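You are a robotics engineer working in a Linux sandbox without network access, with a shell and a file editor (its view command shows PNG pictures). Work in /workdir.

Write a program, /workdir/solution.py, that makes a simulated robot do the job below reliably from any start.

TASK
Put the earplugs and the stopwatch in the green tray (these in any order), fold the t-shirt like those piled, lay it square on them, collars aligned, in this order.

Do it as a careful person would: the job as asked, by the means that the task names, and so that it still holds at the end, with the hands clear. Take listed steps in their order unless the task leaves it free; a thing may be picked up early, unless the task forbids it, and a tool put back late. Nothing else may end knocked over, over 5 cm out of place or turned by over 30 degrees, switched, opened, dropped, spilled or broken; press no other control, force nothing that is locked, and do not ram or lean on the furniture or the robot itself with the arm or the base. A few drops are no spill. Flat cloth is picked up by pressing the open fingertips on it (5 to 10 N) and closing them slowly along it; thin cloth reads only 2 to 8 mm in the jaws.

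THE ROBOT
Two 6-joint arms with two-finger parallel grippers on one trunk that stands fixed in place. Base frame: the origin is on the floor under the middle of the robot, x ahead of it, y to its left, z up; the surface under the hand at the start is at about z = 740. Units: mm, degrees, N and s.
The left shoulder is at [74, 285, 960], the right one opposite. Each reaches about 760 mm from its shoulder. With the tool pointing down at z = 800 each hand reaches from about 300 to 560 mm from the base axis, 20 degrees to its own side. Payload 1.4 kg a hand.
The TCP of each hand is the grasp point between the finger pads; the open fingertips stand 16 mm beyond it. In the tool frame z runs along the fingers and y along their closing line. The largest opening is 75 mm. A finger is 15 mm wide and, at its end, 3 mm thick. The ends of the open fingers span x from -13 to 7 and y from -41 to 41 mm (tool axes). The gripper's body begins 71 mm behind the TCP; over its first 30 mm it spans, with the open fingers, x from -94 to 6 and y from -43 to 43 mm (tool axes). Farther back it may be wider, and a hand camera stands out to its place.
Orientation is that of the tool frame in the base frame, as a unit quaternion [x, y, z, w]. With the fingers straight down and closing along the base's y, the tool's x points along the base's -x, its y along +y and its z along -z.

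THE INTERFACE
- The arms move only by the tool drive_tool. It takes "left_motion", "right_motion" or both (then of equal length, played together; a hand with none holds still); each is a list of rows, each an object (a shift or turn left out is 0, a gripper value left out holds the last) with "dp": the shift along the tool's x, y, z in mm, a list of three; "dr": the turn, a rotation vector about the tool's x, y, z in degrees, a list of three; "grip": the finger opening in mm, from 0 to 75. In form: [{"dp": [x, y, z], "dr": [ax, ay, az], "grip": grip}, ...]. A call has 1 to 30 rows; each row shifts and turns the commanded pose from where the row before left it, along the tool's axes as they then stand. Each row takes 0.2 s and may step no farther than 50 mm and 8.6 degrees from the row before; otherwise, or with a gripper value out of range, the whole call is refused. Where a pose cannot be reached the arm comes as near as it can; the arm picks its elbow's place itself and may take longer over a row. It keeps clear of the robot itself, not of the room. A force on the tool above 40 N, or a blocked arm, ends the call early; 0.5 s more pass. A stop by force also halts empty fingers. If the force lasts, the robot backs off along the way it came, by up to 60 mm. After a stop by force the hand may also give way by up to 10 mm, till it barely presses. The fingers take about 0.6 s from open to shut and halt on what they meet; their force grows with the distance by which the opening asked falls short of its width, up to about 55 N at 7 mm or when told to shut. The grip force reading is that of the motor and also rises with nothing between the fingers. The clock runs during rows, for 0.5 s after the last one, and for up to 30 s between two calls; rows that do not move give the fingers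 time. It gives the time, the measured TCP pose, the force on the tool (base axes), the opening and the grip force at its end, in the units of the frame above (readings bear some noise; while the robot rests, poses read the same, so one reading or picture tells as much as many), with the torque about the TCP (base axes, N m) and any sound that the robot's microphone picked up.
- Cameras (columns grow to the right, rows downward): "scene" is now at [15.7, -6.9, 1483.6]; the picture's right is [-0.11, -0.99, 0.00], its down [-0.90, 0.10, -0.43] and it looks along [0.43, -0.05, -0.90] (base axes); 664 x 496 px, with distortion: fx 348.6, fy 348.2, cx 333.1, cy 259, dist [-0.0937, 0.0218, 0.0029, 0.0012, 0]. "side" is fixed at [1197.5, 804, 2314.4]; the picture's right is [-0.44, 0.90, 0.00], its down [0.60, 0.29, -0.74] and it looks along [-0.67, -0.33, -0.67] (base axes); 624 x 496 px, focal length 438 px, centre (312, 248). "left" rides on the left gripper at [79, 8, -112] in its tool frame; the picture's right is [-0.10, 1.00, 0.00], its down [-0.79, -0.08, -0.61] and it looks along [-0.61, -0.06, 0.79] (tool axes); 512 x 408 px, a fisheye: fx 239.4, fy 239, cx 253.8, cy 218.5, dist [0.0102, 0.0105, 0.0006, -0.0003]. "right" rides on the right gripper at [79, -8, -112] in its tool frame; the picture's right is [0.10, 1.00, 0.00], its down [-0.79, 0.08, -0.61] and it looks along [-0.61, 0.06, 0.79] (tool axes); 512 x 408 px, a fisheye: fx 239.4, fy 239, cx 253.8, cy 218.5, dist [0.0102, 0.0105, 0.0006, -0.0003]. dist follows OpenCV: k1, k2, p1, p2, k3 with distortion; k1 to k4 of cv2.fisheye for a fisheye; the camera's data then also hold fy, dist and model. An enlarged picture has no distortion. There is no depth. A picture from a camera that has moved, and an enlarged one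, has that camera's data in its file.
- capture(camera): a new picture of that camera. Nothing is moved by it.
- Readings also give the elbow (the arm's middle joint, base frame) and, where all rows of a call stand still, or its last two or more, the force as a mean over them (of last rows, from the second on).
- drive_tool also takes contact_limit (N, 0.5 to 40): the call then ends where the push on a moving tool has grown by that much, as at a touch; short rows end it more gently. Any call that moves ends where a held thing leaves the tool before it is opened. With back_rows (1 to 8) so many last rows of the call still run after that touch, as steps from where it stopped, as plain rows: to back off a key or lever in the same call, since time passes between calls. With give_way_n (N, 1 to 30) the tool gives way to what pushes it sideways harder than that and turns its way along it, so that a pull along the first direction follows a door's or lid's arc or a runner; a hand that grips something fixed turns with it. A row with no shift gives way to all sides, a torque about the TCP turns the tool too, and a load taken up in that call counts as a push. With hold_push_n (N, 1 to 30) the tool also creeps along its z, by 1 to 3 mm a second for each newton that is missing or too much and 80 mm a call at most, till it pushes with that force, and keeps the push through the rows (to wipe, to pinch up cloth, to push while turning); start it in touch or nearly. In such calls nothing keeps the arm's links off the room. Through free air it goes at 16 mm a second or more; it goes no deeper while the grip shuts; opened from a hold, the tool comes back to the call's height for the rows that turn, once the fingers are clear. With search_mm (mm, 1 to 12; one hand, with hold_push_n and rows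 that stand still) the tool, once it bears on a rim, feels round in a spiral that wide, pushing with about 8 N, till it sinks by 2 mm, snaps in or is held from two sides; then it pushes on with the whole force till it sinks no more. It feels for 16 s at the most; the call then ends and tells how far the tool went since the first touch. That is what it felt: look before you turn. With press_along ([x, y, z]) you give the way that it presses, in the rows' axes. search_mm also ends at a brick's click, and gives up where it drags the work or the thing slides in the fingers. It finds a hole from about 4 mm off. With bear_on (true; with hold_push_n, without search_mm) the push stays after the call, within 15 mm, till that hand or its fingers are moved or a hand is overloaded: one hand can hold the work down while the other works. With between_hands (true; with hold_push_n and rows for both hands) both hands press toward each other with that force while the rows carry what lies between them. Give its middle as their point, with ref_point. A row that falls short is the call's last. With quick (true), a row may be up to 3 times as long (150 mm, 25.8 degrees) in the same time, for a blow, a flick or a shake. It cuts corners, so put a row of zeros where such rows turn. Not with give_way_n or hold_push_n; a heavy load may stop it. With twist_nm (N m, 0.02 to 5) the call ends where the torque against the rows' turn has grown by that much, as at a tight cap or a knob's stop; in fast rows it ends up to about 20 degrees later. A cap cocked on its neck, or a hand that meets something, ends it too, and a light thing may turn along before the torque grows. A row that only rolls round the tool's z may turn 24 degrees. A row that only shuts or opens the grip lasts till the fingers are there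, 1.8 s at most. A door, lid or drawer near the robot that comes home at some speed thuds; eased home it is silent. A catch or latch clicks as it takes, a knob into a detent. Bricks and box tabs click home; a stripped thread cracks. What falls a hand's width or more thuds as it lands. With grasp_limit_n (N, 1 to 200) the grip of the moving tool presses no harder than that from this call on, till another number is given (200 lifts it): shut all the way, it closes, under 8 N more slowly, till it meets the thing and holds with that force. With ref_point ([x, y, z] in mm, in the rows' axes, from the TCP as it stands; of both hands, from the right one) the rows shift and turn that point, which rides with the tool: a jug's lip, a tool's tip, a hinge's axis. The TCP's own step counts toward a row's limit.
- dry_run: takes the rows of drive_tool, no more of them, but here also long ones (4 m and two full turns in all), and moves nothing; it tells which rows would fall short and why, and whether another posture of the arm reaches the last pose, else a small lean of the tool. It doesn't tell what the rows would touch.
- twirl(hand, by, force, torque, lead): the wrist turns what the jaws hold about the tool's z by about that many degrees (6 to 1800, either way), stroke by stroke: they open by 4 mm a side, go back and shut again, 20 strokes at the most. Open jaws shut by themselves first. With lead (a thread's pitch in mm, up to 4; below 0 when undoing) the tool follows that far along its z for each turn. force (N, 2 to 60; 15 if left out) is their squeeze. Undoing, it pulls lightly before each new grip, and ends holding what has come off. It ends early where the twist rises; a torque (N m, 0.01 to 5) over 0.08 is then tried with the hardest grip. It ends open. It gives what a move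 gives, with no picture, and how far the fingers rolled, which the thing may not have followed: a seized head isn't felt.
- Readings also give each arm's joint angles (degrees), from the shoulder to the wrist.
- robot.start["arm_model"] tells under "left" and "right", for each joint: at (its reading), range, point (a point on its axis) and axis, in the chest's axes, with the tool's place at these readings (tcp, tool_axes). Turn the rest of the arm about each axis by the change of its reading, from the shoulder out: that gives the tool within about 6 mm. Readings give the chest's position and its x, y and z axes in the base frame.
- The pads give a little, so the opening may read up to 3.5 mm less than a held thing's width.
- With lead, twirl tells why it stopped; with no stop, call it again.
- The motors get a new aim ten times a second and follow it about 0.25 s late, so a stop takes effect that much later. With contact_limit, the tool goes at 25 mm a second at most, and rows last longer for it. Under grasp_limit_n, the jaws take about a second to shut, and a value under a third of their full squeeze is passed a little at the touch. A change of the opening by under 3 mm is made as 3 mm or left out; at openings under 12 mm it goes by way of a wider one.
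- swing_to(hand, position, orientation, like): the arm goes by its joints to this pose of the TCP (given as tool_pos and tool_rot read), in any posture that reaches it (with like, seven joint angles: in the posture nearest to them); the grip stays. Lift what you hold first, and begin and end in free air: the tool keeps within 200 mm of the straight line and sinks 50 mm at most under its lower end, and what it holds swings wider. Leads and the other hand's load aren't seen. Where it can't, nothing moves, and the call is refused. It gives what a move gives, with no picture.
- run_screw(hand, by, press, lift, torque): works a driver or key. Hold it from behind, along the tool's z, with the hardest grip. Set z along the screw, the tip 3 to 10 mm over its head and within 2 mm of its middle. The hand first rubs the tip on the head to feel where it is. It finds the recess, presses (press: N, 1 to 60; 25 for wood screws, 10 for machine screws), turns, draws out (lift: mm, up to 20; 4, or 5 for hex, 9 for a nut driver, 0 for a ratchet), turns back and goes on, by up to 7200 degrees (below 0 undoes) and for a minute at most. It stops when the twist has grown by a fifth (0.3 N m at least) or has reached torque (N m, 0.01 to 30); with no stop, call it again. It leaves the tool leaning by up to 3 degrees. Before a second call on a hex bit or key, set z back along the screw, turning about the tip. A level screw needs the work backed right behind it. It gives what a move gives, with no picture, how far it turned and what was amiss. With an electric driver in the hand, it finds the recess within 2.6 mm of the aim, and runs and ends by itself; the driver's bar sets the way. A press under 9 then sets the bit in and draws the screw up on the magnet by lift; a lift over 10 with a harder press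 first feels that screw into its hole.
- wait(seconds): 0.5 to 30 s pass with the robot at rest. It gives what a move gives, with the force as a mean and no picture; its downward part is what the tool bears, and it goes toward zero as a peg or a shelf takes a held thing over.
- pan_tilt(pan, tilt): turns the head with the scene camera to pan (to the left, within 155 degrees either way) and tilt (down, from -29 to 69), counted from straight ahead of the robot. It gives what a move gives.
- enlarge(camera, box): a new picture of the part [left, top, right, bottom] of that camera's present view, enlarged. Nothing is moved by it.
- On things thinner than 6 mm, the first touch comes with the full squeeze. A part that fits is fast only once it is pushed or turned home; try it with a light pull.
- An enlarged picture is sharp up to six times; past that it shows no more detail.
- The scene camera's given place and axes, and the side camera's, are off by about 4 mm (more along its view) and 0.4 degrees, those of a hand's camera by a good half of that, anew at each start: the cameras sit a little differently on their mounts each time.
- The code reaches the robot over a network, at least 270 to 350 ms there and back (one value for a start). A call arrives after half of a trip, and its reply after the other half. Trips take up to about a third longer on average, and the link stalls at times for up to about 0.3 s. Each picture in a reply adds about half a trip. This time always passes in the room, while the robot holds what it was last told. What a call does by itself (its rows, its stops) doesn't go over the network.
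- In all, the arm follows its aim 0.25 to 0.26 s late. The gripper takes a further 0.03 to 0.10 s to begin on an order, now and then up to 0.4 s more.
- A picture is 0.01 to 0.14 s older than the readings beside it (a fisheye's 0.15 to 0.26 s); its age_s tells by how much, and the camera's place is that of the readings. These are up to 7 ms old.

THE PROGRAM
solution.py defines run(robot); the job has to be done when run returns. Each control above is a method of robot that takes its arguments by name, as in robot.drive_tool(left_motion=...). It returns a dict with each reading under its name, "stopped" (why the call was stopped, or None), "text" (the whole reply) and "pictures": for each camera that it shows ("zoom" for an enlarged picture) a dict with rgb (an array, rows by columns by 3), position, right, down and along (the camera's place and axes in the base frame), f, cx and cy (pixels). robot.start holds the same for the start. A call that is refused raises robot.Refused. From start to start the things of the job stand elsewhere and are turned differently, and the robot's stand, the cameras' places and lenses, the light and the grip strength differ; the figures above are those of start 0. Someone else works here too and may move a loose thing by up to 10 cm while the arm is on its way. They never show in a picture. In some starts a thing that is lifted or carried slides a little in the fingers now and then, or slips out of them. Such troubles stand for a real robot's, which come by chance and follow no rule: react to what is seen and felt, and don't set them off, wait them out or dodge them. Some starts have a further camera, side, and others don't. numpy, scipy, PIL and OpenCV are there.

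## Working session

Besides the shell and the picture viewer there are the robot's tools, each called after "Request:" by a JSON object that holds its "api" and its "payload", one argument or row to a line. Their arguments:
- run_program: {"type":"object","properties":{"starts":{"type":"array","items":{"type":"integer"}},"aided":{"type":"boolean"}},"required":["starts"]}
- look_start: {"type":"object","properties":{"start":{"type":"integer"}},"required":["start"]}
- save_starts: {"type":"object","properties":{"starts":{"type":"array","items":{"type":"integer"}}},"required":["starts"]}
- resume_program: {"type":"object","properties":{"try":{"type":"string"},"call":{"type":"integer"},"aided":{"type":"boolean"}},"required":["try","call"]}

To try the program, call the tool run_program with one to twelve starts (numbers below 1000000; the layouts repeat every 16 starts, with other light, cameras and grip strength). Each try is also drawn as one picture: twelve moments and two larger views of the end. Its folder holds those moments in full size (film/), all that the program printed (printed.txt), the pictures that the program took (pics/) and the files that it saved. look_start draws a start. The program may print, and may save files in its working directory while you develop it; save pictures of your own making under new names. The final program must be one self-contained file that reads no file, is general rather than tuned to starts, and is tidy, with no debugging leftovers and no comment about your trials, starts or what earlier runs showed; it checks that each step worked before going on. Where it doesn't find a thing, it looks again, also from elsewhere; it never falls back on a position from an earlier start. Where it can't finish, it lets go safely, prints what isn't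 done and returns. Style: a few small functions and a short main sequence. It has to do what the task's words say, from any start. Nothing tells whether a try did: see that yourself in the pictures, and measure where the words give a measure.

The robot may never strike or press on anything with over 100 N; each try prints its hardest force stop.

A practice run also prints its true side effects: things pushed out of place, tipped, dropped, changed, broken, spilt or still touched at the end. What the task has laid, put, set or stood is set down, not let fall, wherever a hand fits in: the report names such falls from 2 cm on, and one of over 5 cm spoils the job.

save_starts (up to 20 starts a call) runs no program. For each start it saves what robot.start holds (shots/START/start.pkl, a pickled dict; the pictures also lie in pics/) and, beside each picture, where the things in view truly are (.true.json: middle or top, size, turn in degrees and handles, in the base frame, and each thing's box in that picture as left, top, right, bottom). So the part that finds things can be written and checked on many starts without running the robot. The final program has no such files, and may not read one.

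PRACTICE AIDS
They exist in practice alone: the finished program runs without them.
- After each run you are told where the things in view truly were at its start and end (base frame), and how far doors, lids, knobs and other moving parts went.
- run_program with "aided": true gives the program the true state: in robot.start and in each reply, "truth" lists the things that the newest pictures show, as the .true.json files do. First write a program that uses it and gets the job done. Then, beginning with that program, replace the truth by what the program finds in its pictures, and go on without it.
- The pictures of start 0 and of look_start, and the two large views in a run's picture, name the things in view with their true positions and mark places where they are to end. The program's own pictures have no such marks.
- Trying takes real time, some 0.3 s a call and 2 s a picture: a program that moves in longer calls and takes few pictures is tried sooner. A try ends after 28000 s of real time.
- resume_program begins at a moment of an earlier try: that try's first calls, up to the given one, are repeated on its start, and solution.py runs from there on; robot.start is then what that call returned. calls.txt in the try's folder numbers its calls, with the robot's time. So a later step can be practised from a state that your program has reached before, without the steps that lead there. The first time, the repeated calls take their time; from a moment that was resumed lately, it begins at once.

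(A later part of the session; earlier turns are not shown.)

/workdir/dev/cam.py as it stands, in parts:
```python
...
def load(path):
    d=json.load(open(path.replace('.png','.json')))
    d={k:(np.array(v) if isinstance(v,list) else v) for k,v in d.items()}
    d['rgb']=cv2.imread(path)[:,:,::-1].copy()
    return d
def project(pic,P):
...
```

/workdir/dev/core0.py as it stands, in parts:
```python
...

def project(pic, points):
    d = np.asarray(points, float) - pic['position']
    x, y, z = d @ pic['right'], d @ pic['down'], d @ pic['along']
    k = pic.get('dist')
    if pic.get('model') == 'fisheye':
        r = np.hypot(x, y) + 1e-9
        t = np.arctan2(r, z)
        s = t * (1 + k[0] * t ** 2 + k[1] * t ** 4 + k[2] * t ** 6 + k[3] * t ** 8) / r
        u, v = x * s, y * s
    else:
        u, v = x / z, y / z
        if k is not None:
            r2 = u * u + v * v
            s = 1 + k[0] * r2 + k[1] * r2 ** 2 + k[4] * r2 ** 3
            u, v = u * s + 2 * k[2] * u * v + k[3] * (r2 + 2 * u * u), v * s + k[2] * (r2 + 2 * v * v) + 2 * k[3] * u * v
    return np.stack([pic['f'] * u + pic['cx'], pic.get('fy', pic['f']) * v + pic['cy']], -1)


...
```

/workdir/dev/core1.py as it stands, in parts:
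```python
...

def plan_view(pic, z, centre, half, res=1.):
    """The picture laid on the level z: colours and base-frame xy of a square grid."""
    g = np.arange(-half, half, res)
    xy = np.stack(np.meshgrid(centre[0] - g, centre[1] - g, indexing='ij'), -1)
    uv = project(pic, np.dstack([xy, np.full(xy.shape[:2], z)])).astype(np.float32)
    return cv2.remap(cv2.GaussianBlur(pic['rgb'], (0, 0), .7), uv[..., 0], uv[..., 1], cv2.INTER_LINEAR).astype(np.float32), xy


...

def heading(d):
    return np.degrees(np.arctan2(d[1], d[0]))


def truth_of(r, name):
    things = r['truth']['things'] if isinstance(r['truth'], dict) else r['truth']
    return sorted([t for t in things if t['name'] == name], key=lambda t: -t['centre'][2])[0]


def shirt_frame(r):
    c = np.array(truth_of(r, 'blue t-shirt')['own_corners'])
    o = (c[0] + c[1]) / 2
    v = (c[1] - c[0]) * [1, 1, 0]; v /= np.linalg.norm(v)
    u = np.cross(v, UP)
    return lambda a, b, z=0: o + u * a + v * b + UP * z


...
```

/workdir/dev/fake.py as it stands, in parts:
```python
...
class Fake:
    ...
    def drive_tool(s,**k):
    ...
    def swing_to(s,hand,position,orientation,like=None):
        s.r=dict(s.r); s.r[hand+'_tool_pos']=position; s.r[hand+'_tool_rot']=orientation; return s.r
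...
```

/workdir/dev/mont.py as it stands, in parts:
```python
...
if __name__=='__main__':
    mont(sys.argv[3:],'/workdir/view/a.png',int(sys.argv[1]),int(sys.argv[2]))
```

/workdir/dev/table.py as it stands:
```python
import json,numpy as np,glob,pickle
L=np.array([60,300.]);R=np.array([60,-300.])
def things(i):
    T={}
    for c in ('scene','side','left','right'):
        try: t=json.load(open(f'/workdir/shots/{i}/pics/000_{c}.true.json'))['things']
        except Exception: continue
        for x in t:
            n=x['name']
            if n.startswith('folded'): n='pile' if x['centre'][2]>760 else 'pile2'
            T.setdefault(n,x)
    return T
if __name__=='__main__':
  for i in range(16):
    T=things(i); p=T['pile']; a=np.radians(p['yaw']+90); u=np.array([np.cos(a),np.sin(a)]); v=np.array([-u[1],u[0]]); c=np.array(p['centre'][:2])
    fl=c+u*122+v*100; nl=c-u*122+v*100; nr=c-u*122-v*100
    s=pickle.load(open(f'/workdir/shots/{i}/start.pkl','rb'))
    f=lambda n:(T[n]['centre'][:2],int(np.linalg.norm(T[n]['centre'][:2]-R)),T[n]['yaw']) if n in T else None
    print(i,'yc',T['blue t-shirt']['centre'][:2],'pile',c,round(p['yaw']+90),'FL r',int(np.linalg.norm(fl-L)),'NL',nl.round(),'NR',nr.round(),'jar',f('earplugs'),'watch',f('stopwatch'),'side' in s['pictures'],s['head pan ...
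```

```bash
cd /workdir; cat > dev/core.py <<'E'
import time, json
import numpy as np
import cv2
from scipy.spatial.transform import Rotation

HANDS = ('left', 'right')
BASE = {'left': np.array([60., 300., 960.]), 'right': np.array([60., -300., 960.])}
X, Y, UP = np.eye(3)
TIP = np.array([-3., 0., 16.])
WRIST = TIP + [44., 0., 166.3]
LOW = np.array([-140., -88., -90., -72., -86., -116.])
HIGH = np.array([140., 118., 159., 99.5, 86., 116.])
TABLE = 740.
CLOTH = 742.
STIFF = np.array([80., 80., 80., 25., 10., 10.])
OBSTACLES = []


def unit(deg):
    a = np.radians(deg)
    return np.stack([np.cos(a), np.sin(a), 0 * a], -1)


def heading(d):
    return np.degrees(np.arctan2(d[..., 1], d[..., 0]))


def turn(axis, deg=1.):
    return Rotation.from_rotvec(axis * np.asarray(deg, float)[..., None], degrees=True).as_matrix()


def rotvec(m):
    return Rotation.from_matrix(m).as_rotvec(degrees=True)


def angle(a, b):
    return np.degrees(np.arccos(((a * b).sum((-2, -1)) / 2 - .5).clip(-1, 1)))


def between(a, b, share):
    return a @ turn(rotvec(a.T @ b), share)


def tool(yaw=0, lean=0):
    return turn(UP, yaw) @ turn(Y, 180 - lean)


def inverse(hand, tip, rot):
    m = rot.reshape(-1, 3, 3)
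    w = tip - m @ WRIST - BASE[hand]
    out = unit(heading(w))
    x, z = m[:, :, 0], m[:, :, 2]
    pitch = np.arctan2(-z[:, 2], (z * out).sum(1))
    a, b = (w * out).sum(1) - 20 - 74 * np.cos(pitch), w[:, 2] + 74 * np.sin(pitch)
    span = np.hypot(a, b)
    bend = np.arccos(np.clip((span ** 2 - 264 ** 2 - 252.2 ** 2) / (2 * 264 * 252.2), -1, 1))
    shoulder = np.arctan2(a, b) - np.arctan2(252.2 * np.sin(bend), 264 + 252.2 * np.cos(bend))
    x0 = -out * np.sin(pitch)[:, None] - UP * np.cos(pitch)[:, None]
    roll = np.arctan2((np.cross(z, x0) * x).sum(1), (x0 * x).sum(1))
    sway = np.arcsin((z * np.cross(UP, out)).sum(1).clip(-1, 1))
    q = np.c_[heading(w), np.degrees(np.c_[shoulder, bend, np.pi / 2 + pitch - shoulder - bend, sway, roll])]
    return q, np.minimum(np.minimum(q - LOW, HIGH - q).min(1), (516 - span) * .7)


def solve(hand, tip, rot):
    return inverse(hand, np.asarray(tip, float), rot)[0][0]


def forward(hand, q):
    q = np.atleast_2d(q)
    out = unit(q[:, 0])
    points = [BASE[hand] + 20 * out]
    for length, slope in zip((264, 252.2, 74), np.radians(np.cumsum(q[:, 1:4], 1)).T):
        points.append(points[-1] + length * (out * np.sin(slope)[:, None] + UP * np.cos(slope)[:, None]))
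    rot = turn(UP, q[:, 0]) @ turn(Y, q[:, 1:4].sum(1)) @ turn(X, -q[:, 4]) @ turn(UP, q[:, 5])
    return points[-1] + rot @ WRIST, rot, np.stack(points, 1)


def _hull():
    rings = [(16, -13, 7, 41), (-10, -34, 7, 46), (-37, -55, 7, 50), (-59, -94, 7, 62), (-85, -94, 7, 43), (-109, -90, 15, 32), (-174, -76, -12, 32)]
    body = [(x, y, z) for z, near, far, half in rings for x in (near, far) for y in (-half, half)]
    camera = [(x, y, z) for x in (66, 98) for y in (-16, 16) for z in (-130, -98)]
    return np.array(body + camera + [(35, 0, -112)]) - TIP


HULL = _hull()


def clearance(tip, rot):
    """Least distance (mm) of the hand from the robot's plate, the table and known things."""
    x, y, z = np.moveaxis(rot.reshape(-1, 3, 3) @ HULL.T + np.reshape(tip, (-1, 3, 1)), 1, 0)
    room = np.maximum(np.maximum(x - 164, np.abs(y) - 440), z - 867).min(1)
    x, y, z = x[:, 8:], y[:, 8:], z[:, 8:]
    room = np.minimum(room, z.min(1) - TABLE)
    for centre, half, top in OBSTACLES:
        room = np.minimum(room, np.maximum(np.maximum(np.abs(x - centre[0]) - half[0], np.abs(y - centre[1]) - half[1]), z - top).min(1))
    return room


def pick(hand, tip, rots, cost, margin=6, quiet=False):
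    short = np.maximum(margin - inverse(hand, tip, rots)[1], 0) + np.maximum(6 - clearance(tip, rots), 0)
    i = int(np.argmin(20 * short + cost))
    if short[i] > 3 and not quiet:
        print('SHORT', hand, np.round(tip), round(short[i], 1))
    return rots[i]


def level(hand, tip, closing, twist=2., prefer=None, **kw):
    """Posture with both fingertips equally high that closes as nearly as can be along the heading closing."""
    yaw, lean = (g.ravel() for g in np.meshgrid(np.arange(-180, 180, 4.), np.arange(-60, 61, 2.)))
    rots = tool(closing - 90 + yaw, lean)
    cost = np.hypot(twist * np.abs((yaw + 90) % 180 - 90), lean) + .05 * np.abs(inverse(hand, tip, rots)[0][:, 5])
    if prefer is not None:
        cost += .3 * angle(rots, prefer)
    return pick(hand, tip, rots, cost, **kw)


_g = np.random.default_rng(0).normal(size=(2500, 3))
_g *= (120 * np.linspace(0, 1, len(_g)) ** .7 / np.linalg.norm(_g, axis=1))[:, None]
NEAR = [turn(_g), turn(_g[::5], .2), turn(_g[::5], .05)]


def near(hand, tip, like, **kw):
    """Posture that reaches tip and is least turned from like."""
    best = like
    for i, turns in enumerate(NEAR):
        rots = turns @ best
        best = pick(hand, tip, rots, angle(rots, like), quiet=i < 2, **kw)
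    return best


def tell(m):
    z = m[:, 2]
    return 'y%.0f l%.0f t%.0f' % (np.degrees(np.arctan2(-m[0, 1], m[1, 1])), np.degrees(np.arccos(-z[2].clip(-1, 1))), heading(z))


def jacobian(hand, q):
    tips = forward(hand, q + np.r_[np.zeros((1, 6)), np.eye(6) * .01])[0]
    return (tips[1:] - tips[0]).T / np.radians(.01) / 1000


def pressing(hand, q, force):
    """Joint aim with which the soft arm presses down at q with this force."""
    return q + np.degrees(-force * jacobian(hand, q)[2] / STIFF)


PARK = {'left': (np.array([250., 550, 930]), tool(50)), 'right': (np.array([220., -620, 930]), tool(-60))}
LOG = []


class Arms:
    def __init__(self, robot):
        self.robot, self.last = robot, robot.start
        self.aim = {h: solve(h, *self.pose(h)) for h in HANDS}

    def pose(self, h):
        rot = Rotation.from_quat(self.last[h + '_tool_rot']).as_matrix()
        return self.last[h + '_tool_pos'] + rot @ TIP, rot

    def goal(self, h):
        tip, rot, _ = forward(h, self.aim[h])
        return tip[0], rot[0]

    def gap(self, h):
        return self.last[h + '_finger_gap']

    def swing(self, h, tip, rot):
        self.last = self.robot.swing_to(hand=h, position=(tip - rot @ TIP).tolist(), orientation=Rotation.from_matrix(rot).as_quat().tolist())
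        self.aim[h] = solve(h, tip, rot)

    def go(self, *stations, tag='', **options):
        """Each station maps hands to joint aims; it may also hold 'grip', 'step' (mm a row) and 'rows'."""
        hands = [h for h in HANDS if any(h in s for s in stations)]
        rows = {h: [] for h in hands}
        before = dict(self.aim)
        for s in stations:
            n = s.get('rows', 1)
            for h in hands:
                tips, rots, _ = forward(h, np.linspace(self.aim[h], s.get(h, self.aim[h]), 9))
                shift = np.linalg.norm(np.diff(tips, axis=0), axis=1).max() / s.get('step', 44)
                n = max(n, int(np.ceil(8 * max(shift, angle(rots[:-1], rots[1:]).max() / 8.2))))
            for h in hands:
                tips, rots, _ = forward(h, np.linspace(self.aim[h], s.get(h, self.aim[h]), n + 1))
                tcp = tips - rots @ TIP
                new = [{'dp': (r0.T @ dp).tolist(), 'dr': rotvec(r0.T @ r1).tolist()} for dp, r0, r1 in zip(np.diff(tcp, axis=0), rots, rots[1:])]
                if 'grip' in s and h in s:
                    new[0]['grip'] = float(s['grip'])
                rows[h] += new
                before[h], self.aim[h] = self.aim[h], s.get(h, self.aim[h])
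        ok = True
        for k in range(0, len(rows[hands[0]]), 30):
            self.last = self.robot.drive_tool(**{h + '_motion': rows[h][k:k + 30] for h in hands}, **options)
            if self.last['stopped'] or 'out of reach' in self.last['text']:
                print('STOP', tag, self.last['stopped'], [l[-150:] for l in self.last['text'].split('\n') if 'out of reach' in l])
                self.aim.update({h: solve(h, *self.pose(h)) for h in hands})
                ok = False
                break
        for h in hands:
            LOG.append(dict(tag=tag, h=h, t=self.last['time_s'], wall=time.time(), aim=self.aim[h].tolist(), before=before[h].tolist(), q=solve(h, *self.pose(h)).tolist(), F=self.last[h + '_force'], T=self.last[h + '_torque'], gap=self.gap(h), ok=ok))
        json.dump(LOG, open('log.json', 'w'))
        return ok

E
python3 - <<'E'
a=open('/workdir/dev/core0.py').read(); b=open('/workdir/dev/core1.py').read()
s=open('/workdir/dev/core.py').read()+'\n'+a[a.index('def project'):]+'\n\n'+b[b.index('def plan_view'):b.index('def heading')]+b[b.index('def truth_of'):]
open('/workdir/dev/core.py','w').write(s)
E
cat dev/core.py dev/e4.py > solution.py; cd /tmp; time python3 /workdir/dev/fake.py 0 9
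```

```text
== 0
r y8 l8 t8 off [0. 7.] at [-24.   1. -37.] F -1 to [-26.  19. -37.] gap 4 end y9 l17 t14 [-0. -0. -0.]
l y-4 l6 t-4 off [0. 0.] at [-21.   6. -36.] F 0 to [-22. -14. -37.] gap 4 end y-5 l35 t-27 [ 0. -0.  0.]
T 36.1
== 9
l y-4 l4 t-4 off [-25.   9.] at [-20.  -2. -31.] F 0 to [-21. -21. -31.] gap 4 end y-2 l12 t-20 [0. 0. 0.]
r y8 l12 t8 off [ 22. -24.] at [-26.  -6. -42.] F -1 to [-30.  13. -43.] gap 4 end y11 l51 t32 [0. 0. 0.]
T 37.95
real	0m1.450s
user	0m1.550s
sys	0m0.108s
```

Request:
{"api": "run_program", "payload": {
  "starts": [0,2,13,14,4,7,12,6,9,10],
  "aided": true
}}

```text
start 0: the program ran to its end; ended at 48 s after 22 calls; force stops 0; side effects: none; picture: runs/006_start0/film.png
truly, at the start (base frame, mm): earplugs middle [576.0, -532.0, 762.0], turned -110.0 degrees; odds tray top [505.0, 320.0, 744.0], turned 0.0 degrees; stopwatch middle [500.0, -392.0, 750.0], turned 13.0 degrees; blue t-shirt middle [444.0, -70.0, 742.0], its own corners (two of the hem, then the upper outer ends) [[191.0, -261.0, 742.0], [178.0, 103.0, 742.0], [561.0, 209.0, 743.0], [580.0, -340.0, 743.0]], the middle of its top edge [668.0, -62.0, 742.0], 100% lying open; folded blue t-shirt middle [303.0, -453.0, 771.0], turned -89.0 degrees; folded blue t-shirt middle [312.0, -460.0, 750.0], turned -91.0 degrees; green tray middle [505.0, 320.0, 757.0], turned 0.0 degrees
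truly, at the end (base frame, mm): earplugs middle [576.0, -532.0, 762.0], turned -110.0 degrees; odds tray top [505.0, 320.0, 744.0], turned 0.0 degrees; stopwatch middle [500.0, -392.0, 750.0], turned 13.0 degrees; blue t-shirt middle [464.0, -58.0, 748.0], its own corners (two of the hem, then the upper outer ends) [[243.0, -241.0, 746.0], [233.0, 90.0, 756.0], [623.0, -19.0, 775.0], [577.0, -64.0, 752.0]], the middle of its top edge [672.0, -73.0, 742.0], 62% lying open; folded blue t-shirt middle [303.0, -453.0, 771.0], turned -89.0 degrees; folded blue t-shirt middle [312.0, -460.0, 750.0], turned -91.0 degrees; green tray middle [505.0, 320.0, 757.0], turned 0.0 degrees; plug-on coil middle [162.0, -1010.0, 753.0], turned -90.0 degrees
r y8 l8 t8 off [-7. -5.] at [-9.  5. -1.] F 12 to [-9.  7. -1.] gap 3.7 end y8 l16 t17 [-2. -4. 12.]
l y-4 l6 t-4 off [ 11. -23.] at [-14.   9.   2.] F 13 to [-25.   2.  -2.] gap 2.5 end y-6 l34 t-24 [-5.  8.  4.]

start 2: the program ran to its end; ended at 47 s after 22 calls; force stops 0; side effects: none; picture: runs/006_start2/film.png
truly, at the start (base frame, mm): earplugs middle [679.0, -493.0, 762.0], turned -138.0 degrees; odds tray top [505.0, 320.0, 744.0], turned 0.0 degrees; stopwatch middle [545.0, -482.0, 750.0], turned -63.0 degrees; blue t-shirt middle [444.0, -70.0, 742.0], its own corners (two of the hem, then the upper outer ends) [[191.0, -261.0, 742.0], [178.0, 103.0, 742.0], [561.0, 209.0, 743.0], [580.0, -340.0, 743.0]], the middle of its top edge [668.0, -62.0, 742.0], 100% lying open; folded blue t-shirt middle [316.0, -426.0, 771.0], turned -98.0 degrees; folded blue t-shirt middle [325.0, -442.0, 750.0], turned -101.0 degrees
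truly, at the end (base frame, mm): earplugs middle [679.0, -493.0, 762.0], turned -138.0 degrees; odds tray top [505.0, 320.0, 744.0], turned 0.0 degrees; stopwatch middle [545.0, -482.0, 750.0], turned -63.0 degrees; blue t-shirt middle [466.0, -65.0, 749.0], its own corners (two of the hem, then the upper outer ends) [[303.0, -260.0, 742.0], [194.0, -10.0, 747.0], [580.0, -36.0, 777.0], [619.0, -48.0, 774.0]], the middle of its top edge [672.0, -68.0, 742.0], 55% lying open; folded blue t-shirt middle [316.0, -426.0, 771.0], turned -98.0 degrees; folded blue t-shirt middle [325.0, -442.0, 750.0], turned -101.0 degrees; green tray middle [505.0, 320.0, 757.0], turned 0.0 degrees; plug-on coil middle [162.0, -1010.0, 753.0], turned -90.0 degrees
r y8 l8 t8 off [-6. -8.] at [-7.  2.  0.] F 11 to [-8.  4. -0.] gap 3.7 end y8 l25 t15 [-2. -1. 16.]
l y-4 l6 t-4 off [  6. -18.] at [ -9.   9. -14.] F 8 to [4. 0. 0.] gap 3.1 end y-6 l34 t-27 [-7.  9.  4.]

start 13: the program ran to its end; ended at 48 s after 22 calls; force stops 0; side effects: none; picture: runs/006_start13/film.png
truly, at the start (base frame, mm): earplugs middle [772.0, -371.0, 762.0], turned 26.0 degrees; odds tray top [505.0, 320.0, 744.0], turned 0.0 degrees; stopwatch middle [550.0, -468.0, 750.0], turned -4.0 degrees; blue t-shirt middle [444.0, -70.0, 742.0], its own corners (two of the hem, then the upper outer ends) [[191.0, -261.0, 742.0], [178.0, 103.0, 742.0], [561.0, 209.0, 743.0], [580.0, -340.0, 743.0]], the middle of its top edge [668.0, -62.0, 742.0], 100% lying open; folded blue t-shirt middle [327.0, -453.0, 771.0], turned -91.0 degrees; folded blue t-shirt middle [336.0, -462.0, 750.0], turned -94.0 degrees; green tray middle [505.0, 320.0, 757.0], turned 0.0 degrees
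truly, at the end (base frame, mm): earplugs middle [772.0, -371.0, 762.0], turned 26.0 degrees; odds tray top [505.0, 320.0, 744.0], turned 0.0 degrees; stopwatch middle [550.0, -468.0, 750.0], turned -4.0 degrees; blue t-shirt middle [452.0, -68.0, 747.0], its own corners (two of the hem, then the upper outer ends) [[206.0, -165.0, 746.0], [197.0, 6.0, 746.0], [591.0, -47.0, 766.0], [570.0, -7.0, 753.0]], the middle of its top edge [671.0, -71.0, 742.0], 55% lying open; folded blue t-shirt middle [327.0, -453.0, 771.0], turned -91.0 degrees; folded blue t-shirt middle [336.0, -462.0, 750.0], turned -94.0 degrees; green tray middle [505.0, 320.0, 757.0], turned 0.0 degrees; plug-on coil middle [162.0, -1010.0, 753.0], turned -90.0 degrees
r y8 l8 t8 off [-7. -7.] at [-6.  3.  0.] F 10 to [-6.  5. -0.] gap 3.6 end y7 l20 t19 [-7. -5.  7.]
l y20 l4 t20 off [  4. -19.] at [-2.  6. -1.] F 8 to [ 3. -2. -1.] gap 3.6 end y19 l25 t-27 [-5.  6.  6.]

start 14: the program ran to its end; ended at 48 s after 22 calls; force stops 2, the hardest at 40 N; side effects: none; picture: runs/006_start14/film.png
truly, at the start (base frame, mm): earplugs middle [535.0, -560.0, 762.0], turned 6.0 degrees; odds tray top [505.0, 320.0, 744.0], turned 0.0 degrees; stopwatch middle [537.0, -395.0, 750.0], turned -138.0 degrees; blue t-shirt middle [444.0, -70.0, 742.0], its own corners (two of the hem, then the upper outer ends) [[191.0, -261.0, 742.0], [178.0, 103.0, 742.0], [561.0, 209.0, 743.0], [580.0, -340.0, 743.0]], the middle of its top edge [668.0, -62.0, 742.0], 100% lying open; folded blue t-shirt middle [300.0, -392.0, 771.0], turned -90.0 degrees; folded blue t-shirt middle [309.0, -401.0, 750.0], turned -93.0 degrees; green tray middle [505.0, 320.0, 757.0], turned 0.0 degrees
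truly, at the end (base frame, mm): earplugs middle [535.0, -560.0, 762.0], turned 6.0 degrees; odds tray top [505.0, 320.0, 744.0], turned 0.0 degrees; stopwatch middle [537.0, -395.0, 750.0], turned -138.0 degrees; blue t-shirt middle [454.0, -94.0, 745.0], its own corners (two of the hem, then the upper outer ends) [[193.0, -248.0, 742.0], [210.0, 17.0, 754.0], [600.0, -28.0, 764.0], [583.0, -332.0, 742.0]], the middle of its top edge [667.0, -61.0, 742.0], 78% lying open; folded blue t-shirt middle [300.0, -392.0, 771.0], turned -90.0 degrees; folded blue t-shirt middle [309.0, -401.0, 750.0], turned -93.0 degrees; green tray middle [505.0, 320.0, 757.0], turned 0.0 degrees; plug-on coil middle [162.0, -1010.0, 753.0], turned -90.0 degrees
r y-15 l4 t-15 off [10. -8.] STOP press stopped in row 6 (right hand): the force on the tool passed its limit at 40 N (the readings are from after the stop); the commanded pose is now the measured one []
at [-17.   3.   2.] F -1 STOP close stopped in row 4 (right hand): the force on the tool passed its limit at 40 N (the readings are from after the stop); the commanded pose is now the measured one []
to [-3.  2.  7.] gap 0.0 end y-15 l21 t19 [ 7. -3. 12.]
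l y20 l4 t20 off [ 2. -8.] at [-3.  6. -2.] F 14 to [ 8. -5. -2.] gap 3.4 end y19 l30 t-25 [-3.  6.  1.]

start 4: the program ran to its end; ended at 47 s after 22 calls; force stops 0; side effects: none; picture: runs/006_start4/film.png
truly, at the start (base frame, mm): earplugs middle [573.0, -492.0, 762.0], turned 88.0 degrees; odds tray top [505.0, 370.0, 744.0], turned 0.0 degrees; stopwatch middle [549.0, -407.0, 750.0], turned 6.0 degrees; blue t-shirt middle [444.0, -20.0, 742.0], its own corners (two of the hem, then the upper outer ends) [[191.0, -211.0, 742.0], [178.0, 153.0, 742.0], [561.0, 259.0, 743.0], [580.0, -290.0, 743.0]], the middle of its top edge [668.0, -12.0, 742.0], 100% lying open; folded blue t-shirt middle [306.0, -377.0, 771.0], turned -85.0 degrees; folded blue t-shirt middle [320.0, -381.0, 750.0], turned -87.0 degrees
truly, at the end (base frame, mm): earplugs middle [573.0, -492.0, 762.0], turned 88.0 degrees; odds tray top [505.0, 370.0, 744.0], turned 0.0 degrees; stopwatch middle [549.0, -407.0, 750.0], turned 6.0 degrees; blue t-shirt middle [455.0, -16.0, 749.0], its own corners (two of the hem, then the upper outer ends) [[211.0, -94.0, 746.0], [228.0, 119.0, 757.0], [593.0, 38.0, 753.0], [539.0, -70.0, 749.0]], the middle of its top edge [668.0, -12.0, 742.0], 52% lying open; folded blue t-shirt middle [306.0, -377.0, 771.0], turned -85.0 degrees; folded blue t-shirt middle [320.0, -381.0, 750.0], turned -87.0 degrees; green tray middle [505.0, 370.0, 757.0], turned 0.0 degrees; plug-on coil middle [162.0, -960.0, 753.0], turned -90.0 degrees; plug-on coil middle [162.0, -1015.0, 753.0], turned -82.0 degrees
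r y-26 l0 t-26 off [-12.  -3.] at [-17.   2.   1.] F 8 to [-6.  9.  0.] gap 3.4 end y-27 l12 t23 [-7. -5.  8.]
l y30 l0 t30 off [ -6. -13.] at [-4.  5. -1.] F 9 to [ 1. -3. -1.] gap 3.6 end y31 l18 t-28 [-2.  3. 14.]

start 7: the program ran to its end; ended at 47 s after 22 calls; force stops 0; side effects: none; picture: runs/006_start7/film.png
truly, at the start (base frame, mm): earplugs middle [561.0, -399.0, 762.0], turned 136.0 degrees; odds tray top [505.0, 370.0, 744.0], turned 0.0 degrees; stopwatch middle [697.0, -322.0, 750.0], turned 90.0 degrees; blue t-shirt middle [444.0, -20.0, 742.0], its own corners (two of the hem, then the upper outer ends) [[191.0, -211.0, 742.0], [178.0, 153.0, 742.0], [561.0, 259.0, 743.0], [580.0, -290.0, 743.0]], the middle of its top edge [668.0, -12.0, 742.0], 100% lying open; folded blue t-shirt middle [303.0, -379.0, 771.0], turned -80.0 degrees; folded blue t-shirt middle [316.0, -377.0, 750.0], turned -82.0 degrees
truly, at the end (base frame, mm): earplugs middle [561.0, -399.0, 762.0], turned 136.0 degrees; odds tray top [505.0, 370.0, 744.0], turned 0.0 degrees; stopwatch middle [697.0, -322.0, 750.0], turned 90.0 degrees; blue t-shirt middle [514.0, -42.0, 755.0], its own corners (two of the hem, then the upper outer ends) [[365.0, -236.0, 758.0], [226.0, 14.0, 743.0], [536.0, 38.0, 773.0], [629.0, -76.0, 769.0]], the middle of its top edge [700.0, -41.0, 742.0], 57% lying open; folded blue t-shirt middle [303.0, -379.0, 771.0], turned -80.0 degrees; folded blue t-shirt middle [316.0, -377.0, 750.0], turned -82.0 degrees; green tray middle [505.0, 370.0, 757.0], turned 0.0 degrees; plug-on coil middle [162.0, -960.0, 753.0], turned -90.0 degrees; plug-on coil middle [162.0, -1015.0, 753.0], turned -82.0 degrees
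r y-26 l0 t-26 off [-0. -2.] at [-4.  1. -1.] F 8 to [45. 15. 33.] gap 2.2 end y-26 l18 t23 [34. -5. 97.]
l y30 l0 t30 off [ 17. -25.] at [ 1.  4. -2.] F 8 to [ 4. -4. -2.] gap 2.2 end y31 l17 t-28 [-0.  6.  4.]

start 12: the program ran to its end; ended at 42 s after 22 calls; force stops 0; side effects: none; picture: runs/006_start12/film.png
truly, at the start (base frame, mm): earplugs middle [708.0, -354.0, 762.0], turned -62.0 degrees; odds tray top [505.0, 370.0, 744.0], turned 0.0 degrees; stopwatch middle [534.0, -364.0, 750.0], turned -90.0 degrees; blue t-shirt middle [444.0, -20.0, 742.0], its own corners (two of the hem, then the upper outer ends) [[191.0, -211.0, 742.0], [178.0, 153.0, 742.0], [561.0, 259.0, 743.0], [580.0, -290.0, 743.0]], the middle of its top edge [668.0, -12.0, 742.0], 100% lying open; folded blue t-shirt middle [297.0, -413.0, 771.0], turned -94.0 degrees; folded blue t-shirt middle [306.0, -425.0, 750.0], turned -96.0 degrees; green tray middle [505.0, 370.0, 757.0], turned 0.0 degrees
truly, at the end (base frame, mm): earplugs middle [708.0, -354.0, 762.0], turned -62.0 degrees; odds tray top [505.0, 370.0, 744.0], turned 0.0 degrees; stopwatch middle [534.0, -364.0, 750.0], turned -90.0 degrees; blue t-shirt middle [456.0, -14.0, 748.0], its own corners (two of the hem, then the upper outer ends) [[245.0, -199.0, 742.0], [230.0, 157.0, 743.0], [560.0, 80.0, 763.0], [546.0, -102.0, 765.0]], the middle of its top edge [668.0, -15.0, 742.0], 65% lying open; folded blue t-shirt middle [297.0, -413.0, 771.0], turned -94.0 degrees; folded blue t-shirt middle [306.0, -425.0, 750.0], turned -96.0 degrees; green tray middle [505.0, 370.0, 757.0], turned 0.0 degrees; plug-on coil middle [162.0, -960.0, 753.0], turned -90.0 degrees; plug-on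 coil middle [162.0, -1015.0, 753.0], turned -82.0 degrees
r y-15 l0 t-15 off [-0.  4.] at [-5. -3. -1.] F 8 to [-4.  4. -2.] gap 3.7 end y-14 l5 t25 [-7. -8.  1.]
l y19 l0 t19 off [ -2. -14.] at [-3.  7. -0.] F 8 to [-1. -3. -1.] gap 2.6 end y19 l10 t-26 [-7.  8.  8.]

start 6: the program ran to its end; ended at 47 s after 23 calls; force stops 0; side effects: none; picture: runs/006_start6/film.png
truly, at the start (base frame, mm): earplugs middle [702.0, -249.0, 762.0], turned -159.0 degrees; odds tray top [505.0, 470.0, 744.0], turned 0.0 degrees; stopwatch middle [543.0, -313.0, 750.0], turned -127.0 degrees; blue t-shirt middle [444.0, 80.0, 742.0], its own corners (two of the hem, then the upper outer ends) [[191.0, -111.0, 742.0], [178.0, 253.0, 742.0], [561.0, 359.0, 743.0], [580.0, -190.0, 743.0]], the middle of its top edge [668.0, 88.0, 742.0], 100% lying open; folded blue t-shirt middle [312.0, -266.0, 771.0], turned -88.0 degrees; folded blue t-shirt middle [322.0, -273.0, 750.0], turned -90.0 degrees
truly, at the end (base frame, mm): earplugs middle [702.0, -249.0, 762.0], turned -159.0 degrees; odds tray top [505.0, 470.0, 744.0], turned 0.0 degrees; stopwatch middle [543.0, -313.0, 750.0], turned -127.0 degrees; blue t-shirt middle [448.0, 113.0, 745.0], its own corners (two of the hem, then the upper outer ends) [[203.0, -12.0, 746.0], [185.0, 257.0, 742.0], [558.0, 351.0, 741.0], [574.0, 69.0, 769.0]], the middle of its top edge [669.0, 91.0, 742.0], 79% lying open; plug-on coil middle [162.0, -860.0, 753.0], turned -90.0 degrees; green tray middle [505.0, 470.0, 757.0], turned 0.0 degrees; plug-on coil middle [162.0, -915.0, 753.0], turned -82.0 degrees; plug-on coil middle [162.0, -973.0, 753.0], turned -96.0 degrees; folded blue t-shirt middle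 [312.0, -266.0, 771.0], turned -88.0 degrees; folded blue t-shirt middle [322.0, -273.0, 750.0], turned -90.0 degrees; plug-on coil middle [162.0, -1028.0, 753.0], turned -86.0 degrees
l y-4 l4 t-4 off [-9.  2.] at [-11.  -3.  -1.] F 9 to [-11.  -6.  -1.] STOP fold stopped in row 5 (left hand): the held thing left the tool; the commanded pose is now the measured one []
gap 0.8 end y-5 l15 t-22 [-12. 223.   0.]
r y8 l12 t8 off [-7.  7.] at [-12.  -4.  -1.] F 10 to [-11.  13.  -1.] gap 3.0 end y11 l35 t30 [-16.  -5.  -0.]

start 9: the program ran to its end; ended at 48 s after 23 calls; force stops 0; side effects: none; picture: runs/006_start9/film.png
truly, at the start (base frame, mm): earplugs middle [708.0, -242.0, 762.0], turned -101.0 degrees; odds tray top [505.0, 470.0, 744.0], turned 0.0 degrees; stopwatch middle [533.0, -452.0, 750.0], turned 119.0 degrees; blue t-shirt middle [444.0, 80.0, 742.0], its own corners (two of the hem, then the upper outer ends) [[191.0, -111.0, 742.0], [178.0, 253.0, 742.0], [561.0, 359.0, 743.0], [580.0, -190.0, 743.0]], the middle of its top edge [668.0, 88.0, 742.0], 100% lying open; folded blue t-shirt middle [307.0, -261.0, 771.0], turned -84.0 degrees; folded blue t-shirt middle [321.0, -264.0, 750.0], turned -87.0 degrees; plug-on coil middle [162.0, -860.0, 753.0], turned -90.0 degrees
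truly, at the end (base frame, mm): earplugs middle [708.0, -242.0, 762.0], turned -101.0 degrees; odds tray top [505.0, 470.0, 744.0], turned 0.0 degrees; stopwatch middle [533.0, -452.0, 750.0], turned 119.0 degrees; blue t-shirt middle [464.0, 80.0, 749.0], its own corners (two of the hem, then the upper outer ends) [[224.0, 24.0, 760.0], [233.0, 219.0, 754.0], [538.0, 79.0, 765.0], [609.0, 70.0, 769.0]], the middle of its top edge [673.0, 97.0, 742.0], 51% lying open; plug-on coil middle [162.0, -860.0, 753.0], turned -90.0 degrees; green tray middle [505.0, 470.0, 757.0], turned 0.0 degrees; plug-on coil middle [162.0, -915.0, 753.0], turned -82.0 degrees; folded blue t-shirt middle [307.0, -261.0, 771.0], turned -84.0 degrees; folded blue t-shirt middle [321.0, -264.0, 750.0], turned -87.0 degrees; plug-on coil middle [162.0, -973.0, 753.0], turned -96.0 degrees
l y-4 l4 t-4 off [-25.  -5.] at [-10.  -2.  11.] F 14 to [-17.  -9.  -0.] gap 2.7 end y-3 l10 t-14 [ 4. -0. 18.]
r y8 l12 t8 off [ 3. 16.] at [ 1. -4.  1.] F 12 to [-0.  6.  1.] gap 2.9 end y9 l42 t26 [-3. -5. 12.]

start 10: the program ran to its end; ended at 49 s after 23 calls; force stops 0; side effects: none; picture: runs/006_start10/film.png
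truly, at the start (base frame, mm): earplugs middle [759.0, -222.0, 762.0], turned 80.0 degrees; odds tray top [505.0, 470.0, 744.0], turned 0.0 degrees; stopwatch middle [518.0, -434.0, 750.0], turned -42.0 degrees; blue t-shirt middle [444.0, 80.0, 742.0], its own corners (two of the hem, then the upper outer ends) [[191.0, -111.0, 742.0], [178.0, 253.0, 742.0], [561.0, 359.0, 743.0], [580.0, -190.0, 743.0]], the middle of its top edge [668.0, 88.0, 742.0], 100% lying open; folded blue t-shirt middle [302.0, -283.0, 771.0], turned -91.0 degrees; folded blue t-shirt middle [311.0, -292.0, 750.0], turned -93.0 degrees; green tray middle [505.0, 470.0, 757.0], turned 0.0 degrees
truly, at the end (base frame, mm): earplugs middle [759.0, -222.0, 762.0], turned 80.0 degrees; odds tray top [505.0, 470.0, 744.0], turned 0.0 degrees; stopwatch middle [518.0, -434.0, 750.0], turned -42.0 degrees; blue t-shirt middle [464.0, 82.0, 749.0], its own corners (two of the hem, then the upper outer ends) [[201.0, 4.0, 747.0], [273.0, 253.0, 742.0], [634.0, 116.0, 757.0], [558.0, 57.0, 776.0]], the middle of its top edge [671.0, 92.0, 742.0], 55% lying open; plug-on coil middle [162.0, -860.0, 753.0], turned -90.0 degrees; green tray middle [505.0, 470.0, 757.0], turned 0.0 degrees; plug-on coil middle [162.0, -915.0, 753.0], turned -82.0 degrees; folded blue t-shirt middle [302.0, -283.0, 771.0], turned -91.0 degrees; folded blue t-shirt middle [311.0, -292.0, 750.0], turned -93.0 degrees; plug-on coil middle [162.0, -973.0, 753.0], turned -96.0 degrees; plug-on coil middle [162.0, -1028.0, 753.0], turned -86.0 degrees
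l y20 l0 t20 off [ 2. -4.] at [-4.  0. -1.] F 12 to [  1. -10.  -1.] gap 3.6 end y21 l20 t-16 [-6.  5.  6.]
r y-15 l8 t-15 off [-3. 12.] at [-5. -6. -1.] F 11 to [-3. -1. -1.] gap 1.7 end y-10 l32 t22 [-2. -3. 15.]
```

```bash
cd /workdir; cat > dev/tops.py <<'E'
"""plan views of scene zooms: python3 tops.py RUN starts... [-k idx,idx] """
import sys,glob,cv2,numpy as np
sys.path.insert(0,'/workdir/dev')
from cam import load,project
from table import things
def view(f,i,size=400,box=(150,760,-305,305),lines=True,z=744):
    T=things(i%16); c=np.array(T['blue t-shirt']['own_corners']); o=(c[0]+c[1])/2; v=(c[1]-c[0])*[1,1,0]; v/=np.linalg.norm(v); u=np.cross(v,[0,0,1.])
    yc=T['blue t-shirt']['centre'][1]; s=(box[1]-box[0])/size
    X,Y=np.meshgrid(np.arange(box[1],box[0],-s),np.arange(box[3],box[2],-s)+yc,indexing='ij')
    pic=load(f); uv=project(pic,np.stack([X,Y,0*X+z],-1)).astype(np.float32)
    im=cv2.remap(cv2.GaussianBlur(pic['rgb'],(0,0),.6),uv[...,0],uv[...,1],cv2.INTER_LINEAR)[:,:,::-1]
    im=np.clip((im/255.)**.8*270,0,255).astype(np.uint8).copy()
    if lines:
        for sg in (1,-1):
            for a in range(0,500,16):
                p=o+u*a+v*105*sg; cv2.circle(im,(int((box[3]+yc-p[1])/s),int((box[1]-p[0])/s)),1,(0,0,255),-1)
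    cv2.putText(im,f.split('/')[-3][4:]+' '+f.split('/')[-1][:3],(3,12),0,.45,(0,0,200)); return im
def tile(ims,cols,out='/workdir/view/a.png'):
    h=max(i.shape[0] for i in ims);w=max(i.shape[1] for i in ims)
    ims=[cv2.copyMakeBorder(i,0,h-i.shape[0],0,w-i.shape[1],0) for i in ims]; ims+= [ims[0]*0]*(-len(ims)%cols)
    cv2.imwrite(out,np.vstack([np.hstack(ims[k:k+cols]) for k in range(0,len(ims),cols)]))
if __name__=='__main__':
    run,cols,size,idx=sys.argv[1],int(sys.argv[2]),int(sys.argv[3]),[int(x) for x in sys.argv[4].split(',')]
    ims=[]
    for s in sys.argv[5:]:
        fs=sorted(glob.glob(f'/workdir/runs/{run}_start{s}/pics/*_zoom.png'))
        ims+=[view(fs[k],int(s),size) for k in idx if -len(fs)<=k<len(fs)]
    tile(ims,cols)
E
python3 dev/tops.py 006 5 330 0,1 0 2 13 14 4 7 12 6 9 10
```

```text
(no output)
```

View /workdir/view/a.png

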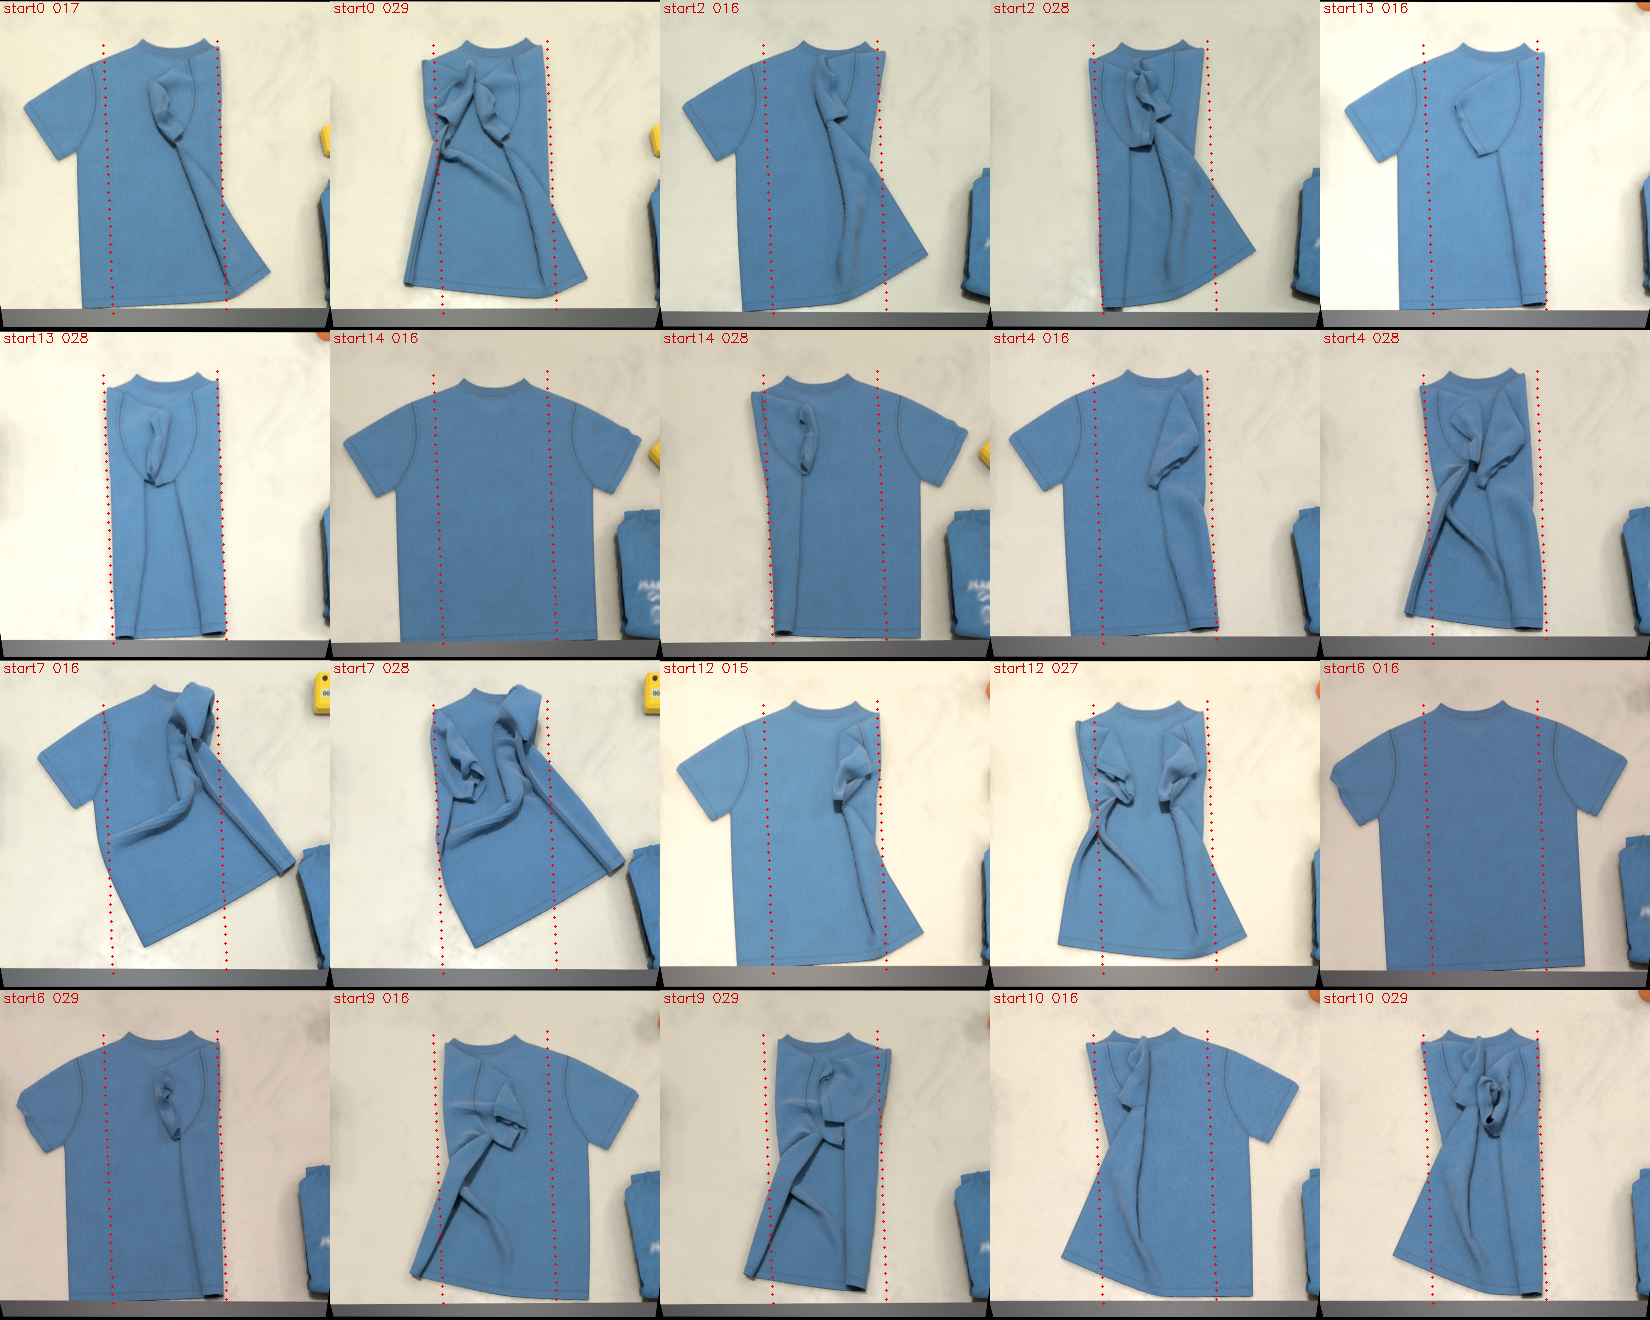

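```bash
cd /workdir/dev; cat > comp.py <<'E'
from core import *
import glob,sys
L=[]
for f in sorted(glob.glob('../runs/%s_*/log.json'%sys.argv[1])):
    for x in json.load(open(f)): x['f']=f.split('/')[2][9:]; L.append(x)
def J6(h,q):
    t,r,_=forward(h,q+np.r_[np.zeros((1,6)),np.eye(6)*.01]); t=t-r@TIP
    return np.vstack([(t[1:]-t[0]).T/np.radians(.01)/1000,np.array([rotvec(a@r[0].T) for a in r[1:]]).T/.01])
np.set_printoptions(linewidth=200,suppress=True)
E_=[];T_=[];S_=[]
for x in L:
    q=np.array(x['q']); x['e']=np.array(x['aim'])-q; x['tau']=-J6(x['h'],q).T@np.r_[x['F'],x['T']]; x['s']=np.array(x['aim'])-x['before']
    if x['tag'] in('press','close') and x['f'] in sys.argv[2:]: print(x['f'],x['h'][0],x['tag'],'aim',np.round(x['aim']),'e',x['e'].round(1),'tau',x['tau'].round(1),'F',x['F'])
ok=[x for x in L if x['ok'] and np.abs(x['e']).max()<9]
for j in range(6):
    e=np.radians([x['e'][j] for x in ok]);t=np.array([x['tau'][j] for x in ok]); k=np.polyfit(e,t,1)
    fr=[x for x in ok if x['tag'] in('hover','away','fold') and abs(x['s'][j])>2]
    print(j,'K',k.round(2),'res',np.std(t-np.polyval(k,e)).round(2),'free lag',np.percentile([x['e'][j]*np.sign(x['s'][j]) for x in fr],[10,50,90]).round(2),'bias',np.mean([x['e'][j] for x in fr]).round(2))
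E
python3 comp.py 006 14 7 2 9 13; cat ../runs/006_start13/calls.txt | tr '\n' ';'; python3 -c "
import json
l=json.load(open('/workdir/runs/006_start13/log.json'))
for a,b in zip(l,l[1:]): print(b['tag'],round(b['t']-a['t'],1),round(b['wall']-a['wall']),end='; ')"
```

```text
13 r press aim [ -2.  73.  34.  70.   1. -10.] e [-0.3  3.8  1.  -1.  -0.1 -0.9] tau [-0.2  5.5  3.2  0.4  0.1 -0. ] F [2.7, 0.5, 10.5]
13 r close aim [ 0. 72. 37. 69.  1. -8.] e [ 0.9  2.7  3.3 -2.1  1.3  1.2] tau [0.8 6.5 4.2 1.1 0.3 0.2] F [5.3, -1.9, 11.5]
13 l press aim [-14.  80.  21.  81.   4. -34.] e [-0.3  2.8  2.7 -1.8  1.4 -0.4] tau [-0.4  2.8  0.2 -1.7  0.1 -0.2] F [-6.0, 2.7, 8.3]
13 l close aim [-16.  89.   2.  91.   4. -36.] e [-1.1  4.7 -0.8  0.   0.6 -0.8] tau [-0.5  4.4  1.8 -0.7  0.  -0.1] F [-1.4, 1.5, 9.6]
14 r press aim [-2. 78. 16. 85.  0. 13.] e [0. 0. 0. 0. 0. 0.] tau [-0.2 -2.8 -3.1 -2.6 -0.1  0.1] F [-10.9, 0.8, -1.4]
14 r close aim [-2. 78. 13. 85. -1. 13.] e [0. 0. 0. 0. 0. 0.] tau [-0.7  0.5 -0.3 -1.  -0.2 -0. ] F [-3.3, 1.4, 2.6]
14 l press aim [-14.  77.  26.  78.   4. -33.] e [-1.   1.9  4.2 -2.9  2.3 -0.4] tau [-0.8  7.4  4.2  0.7  0.2  0. ] F [4.4, 0.6, 13.5]
14 l close aim [-16.  87.   6.  89.   4. -35.] e [-1.9  1.3  5.7 -2.9  2.1 -0.8] tau [-1.1  7.5  3.5 -0.3 -0.  -0.1] F [1.0, 2.0, 15.3]
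2 r press aim [ -2.  73.  34.  70.   1. -10.] e [-0.3  3.5  1.8 -1.7 -0.2 -0.9] tau [-0.3  6.   3.8  1.   0.1  0. ] F [4.9, 0.5, 10.6]
2 r close aim [ 0. 72. 36. 69.  1. -8.] e [ 1.   3.4  1.9 -1.4  1.1  1.2] tau [0.9 6.4 4.1 0.9 0.4 0.2] F [4.9, -2.2, 11.6]
2 l press aim [-15.  89.   2.  88.   2. -11.] e [-0.5  4.2 -3.   1.3  0.8 -0.7] tau [ 0.4  4.   1.9 -0.2  0.1 -0. ] F [0.3, -0.8, 8.1]
2 l close aim [-17.  89.   2.  88.   2. -14.] e [-1.4  7.2 -5.6  4.6 -0.9 -1.5] tau [-1.7  6.5  3.4  0.4 -0.5 -0.2] F [3.0, 2.6, 12.0]
7 r press aim [ 4. 77. 25. 81. -2. 30.] e [-0.3  3.1  1.9 -1.8 -1.2 -0.1] tau [-0.   4.   2.2  0.2 -0.3 -0. ] F [1.7, 0.2, 7.8]
7 r close aim [ 6. 89.  2. 93. -2. 32.] e [  0.9  13.5 -10.6  10.7  -1.2   1.1] tau [ 1.   8.2  0.5 -5.7 -0.   0.6] F [-24.2, -5.1, 23.7]
7 l press aim [-10.  81.  17.  86.   2. -40.] e [-0.6  2.9  2.2 -0.8  1.6 -0.6] tau [-0.8  4.5  2.4  0.3  0.2 -0. ] F [2.3, 1.2, 8.5]
7 l close aim [-12.  89.   2.  93.   2. -42.] e [-1.7  4.   0.3 -0.   1.2 -1.1] tau [-0.8  5.   2.3 -0.2  0.1 -0.1] F [0.5, 1.5, 10.2]
9 l press aim [ 3. 67. 46. 68. -1.  7.] e [ 0.4  4.9  0.6 -2.9  0.4  0.7] tau [ 0.1  5.   0.8 -2.2  0.2  0. ] F [-6.7, -0.6, 14.3]
9 l close aim [ 1. 66. 47. 67. -0.  5.] e [-0.6  3.1  1.4 -3.7 -0.6 -0.9] tau [-0.4  3.8  1.7 -0.5 -0.2 -0.1] F [-0.3, 0.9, 9.1]
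9 r press aim [16. 80. 21. 73. -2.  9.] e [ 0.4  3.5  2.7 -0.5 -0.9  0.4] tau [ 0.6  7.2  4.4  1.2 -0.1  0. ] F [5.1, 0.2, 12.3]
9 r close aim [18. 82. 16. 76. -3. 11.] e [ 0.9  5.  -0.3  1.1  0.8  1.1] tau [ 1.1  3.7  0.9 -1.3  0.4  0.2] F [-4.7, -3.8, 9.4]
0 K [33.3 -0. ] res 0.35 free lag [-0.04  0.23  0.5 ] bias 0.17
1 K [36.01  0.73] res 2.11 free lag [0.53 1.42 2.42] bias 0.4
2 K [14.89  0.84] res 1.53 free lag [-0.78  0.39  1.96] bias 0.14
3 K [ 6.21 -0.14] res 1.02 free lag [0.27 0.99 2.86] bias -0.56
4 K [4.68 0.01] res 0.15 free lag [0.78 0.95 1.24] bias 0.04
5 K [5.22 0.  ] res 0.08 free lag [0.77 1.11 1.81] bias 0.42
1 2.1 s swing_to;2 3.4 s swing_to;3 4.8 s pan_tilt;4 5.2 s capture;5 9.5 s drive_tool;6 9.8 s capture;7 12.1 s drive_tool;8 12.4 s capture;9 14.3 s drive_tool;10 18.2 s drive_tool;11 18.6 s capture;12 26.3 s drive_tool;13 26.7 s enlarge;14 31.2 s drive_tool;15 31.5 s capture;16 33.7 s drive_tool;17 34.1 s capture;18 36.0 s drive_tool;19 39.9 s drive_tool;20 40.3 s capture;21 47.3 s drive_tool;22 47.7 s enlarge;press 2.6 34; close 2.2 75; fold 3.9 139; away 8.1 109; hover 4.9 12; press 2.5 27; close 2.3 80; fold 3.9 146; away 7.4 108; 
```

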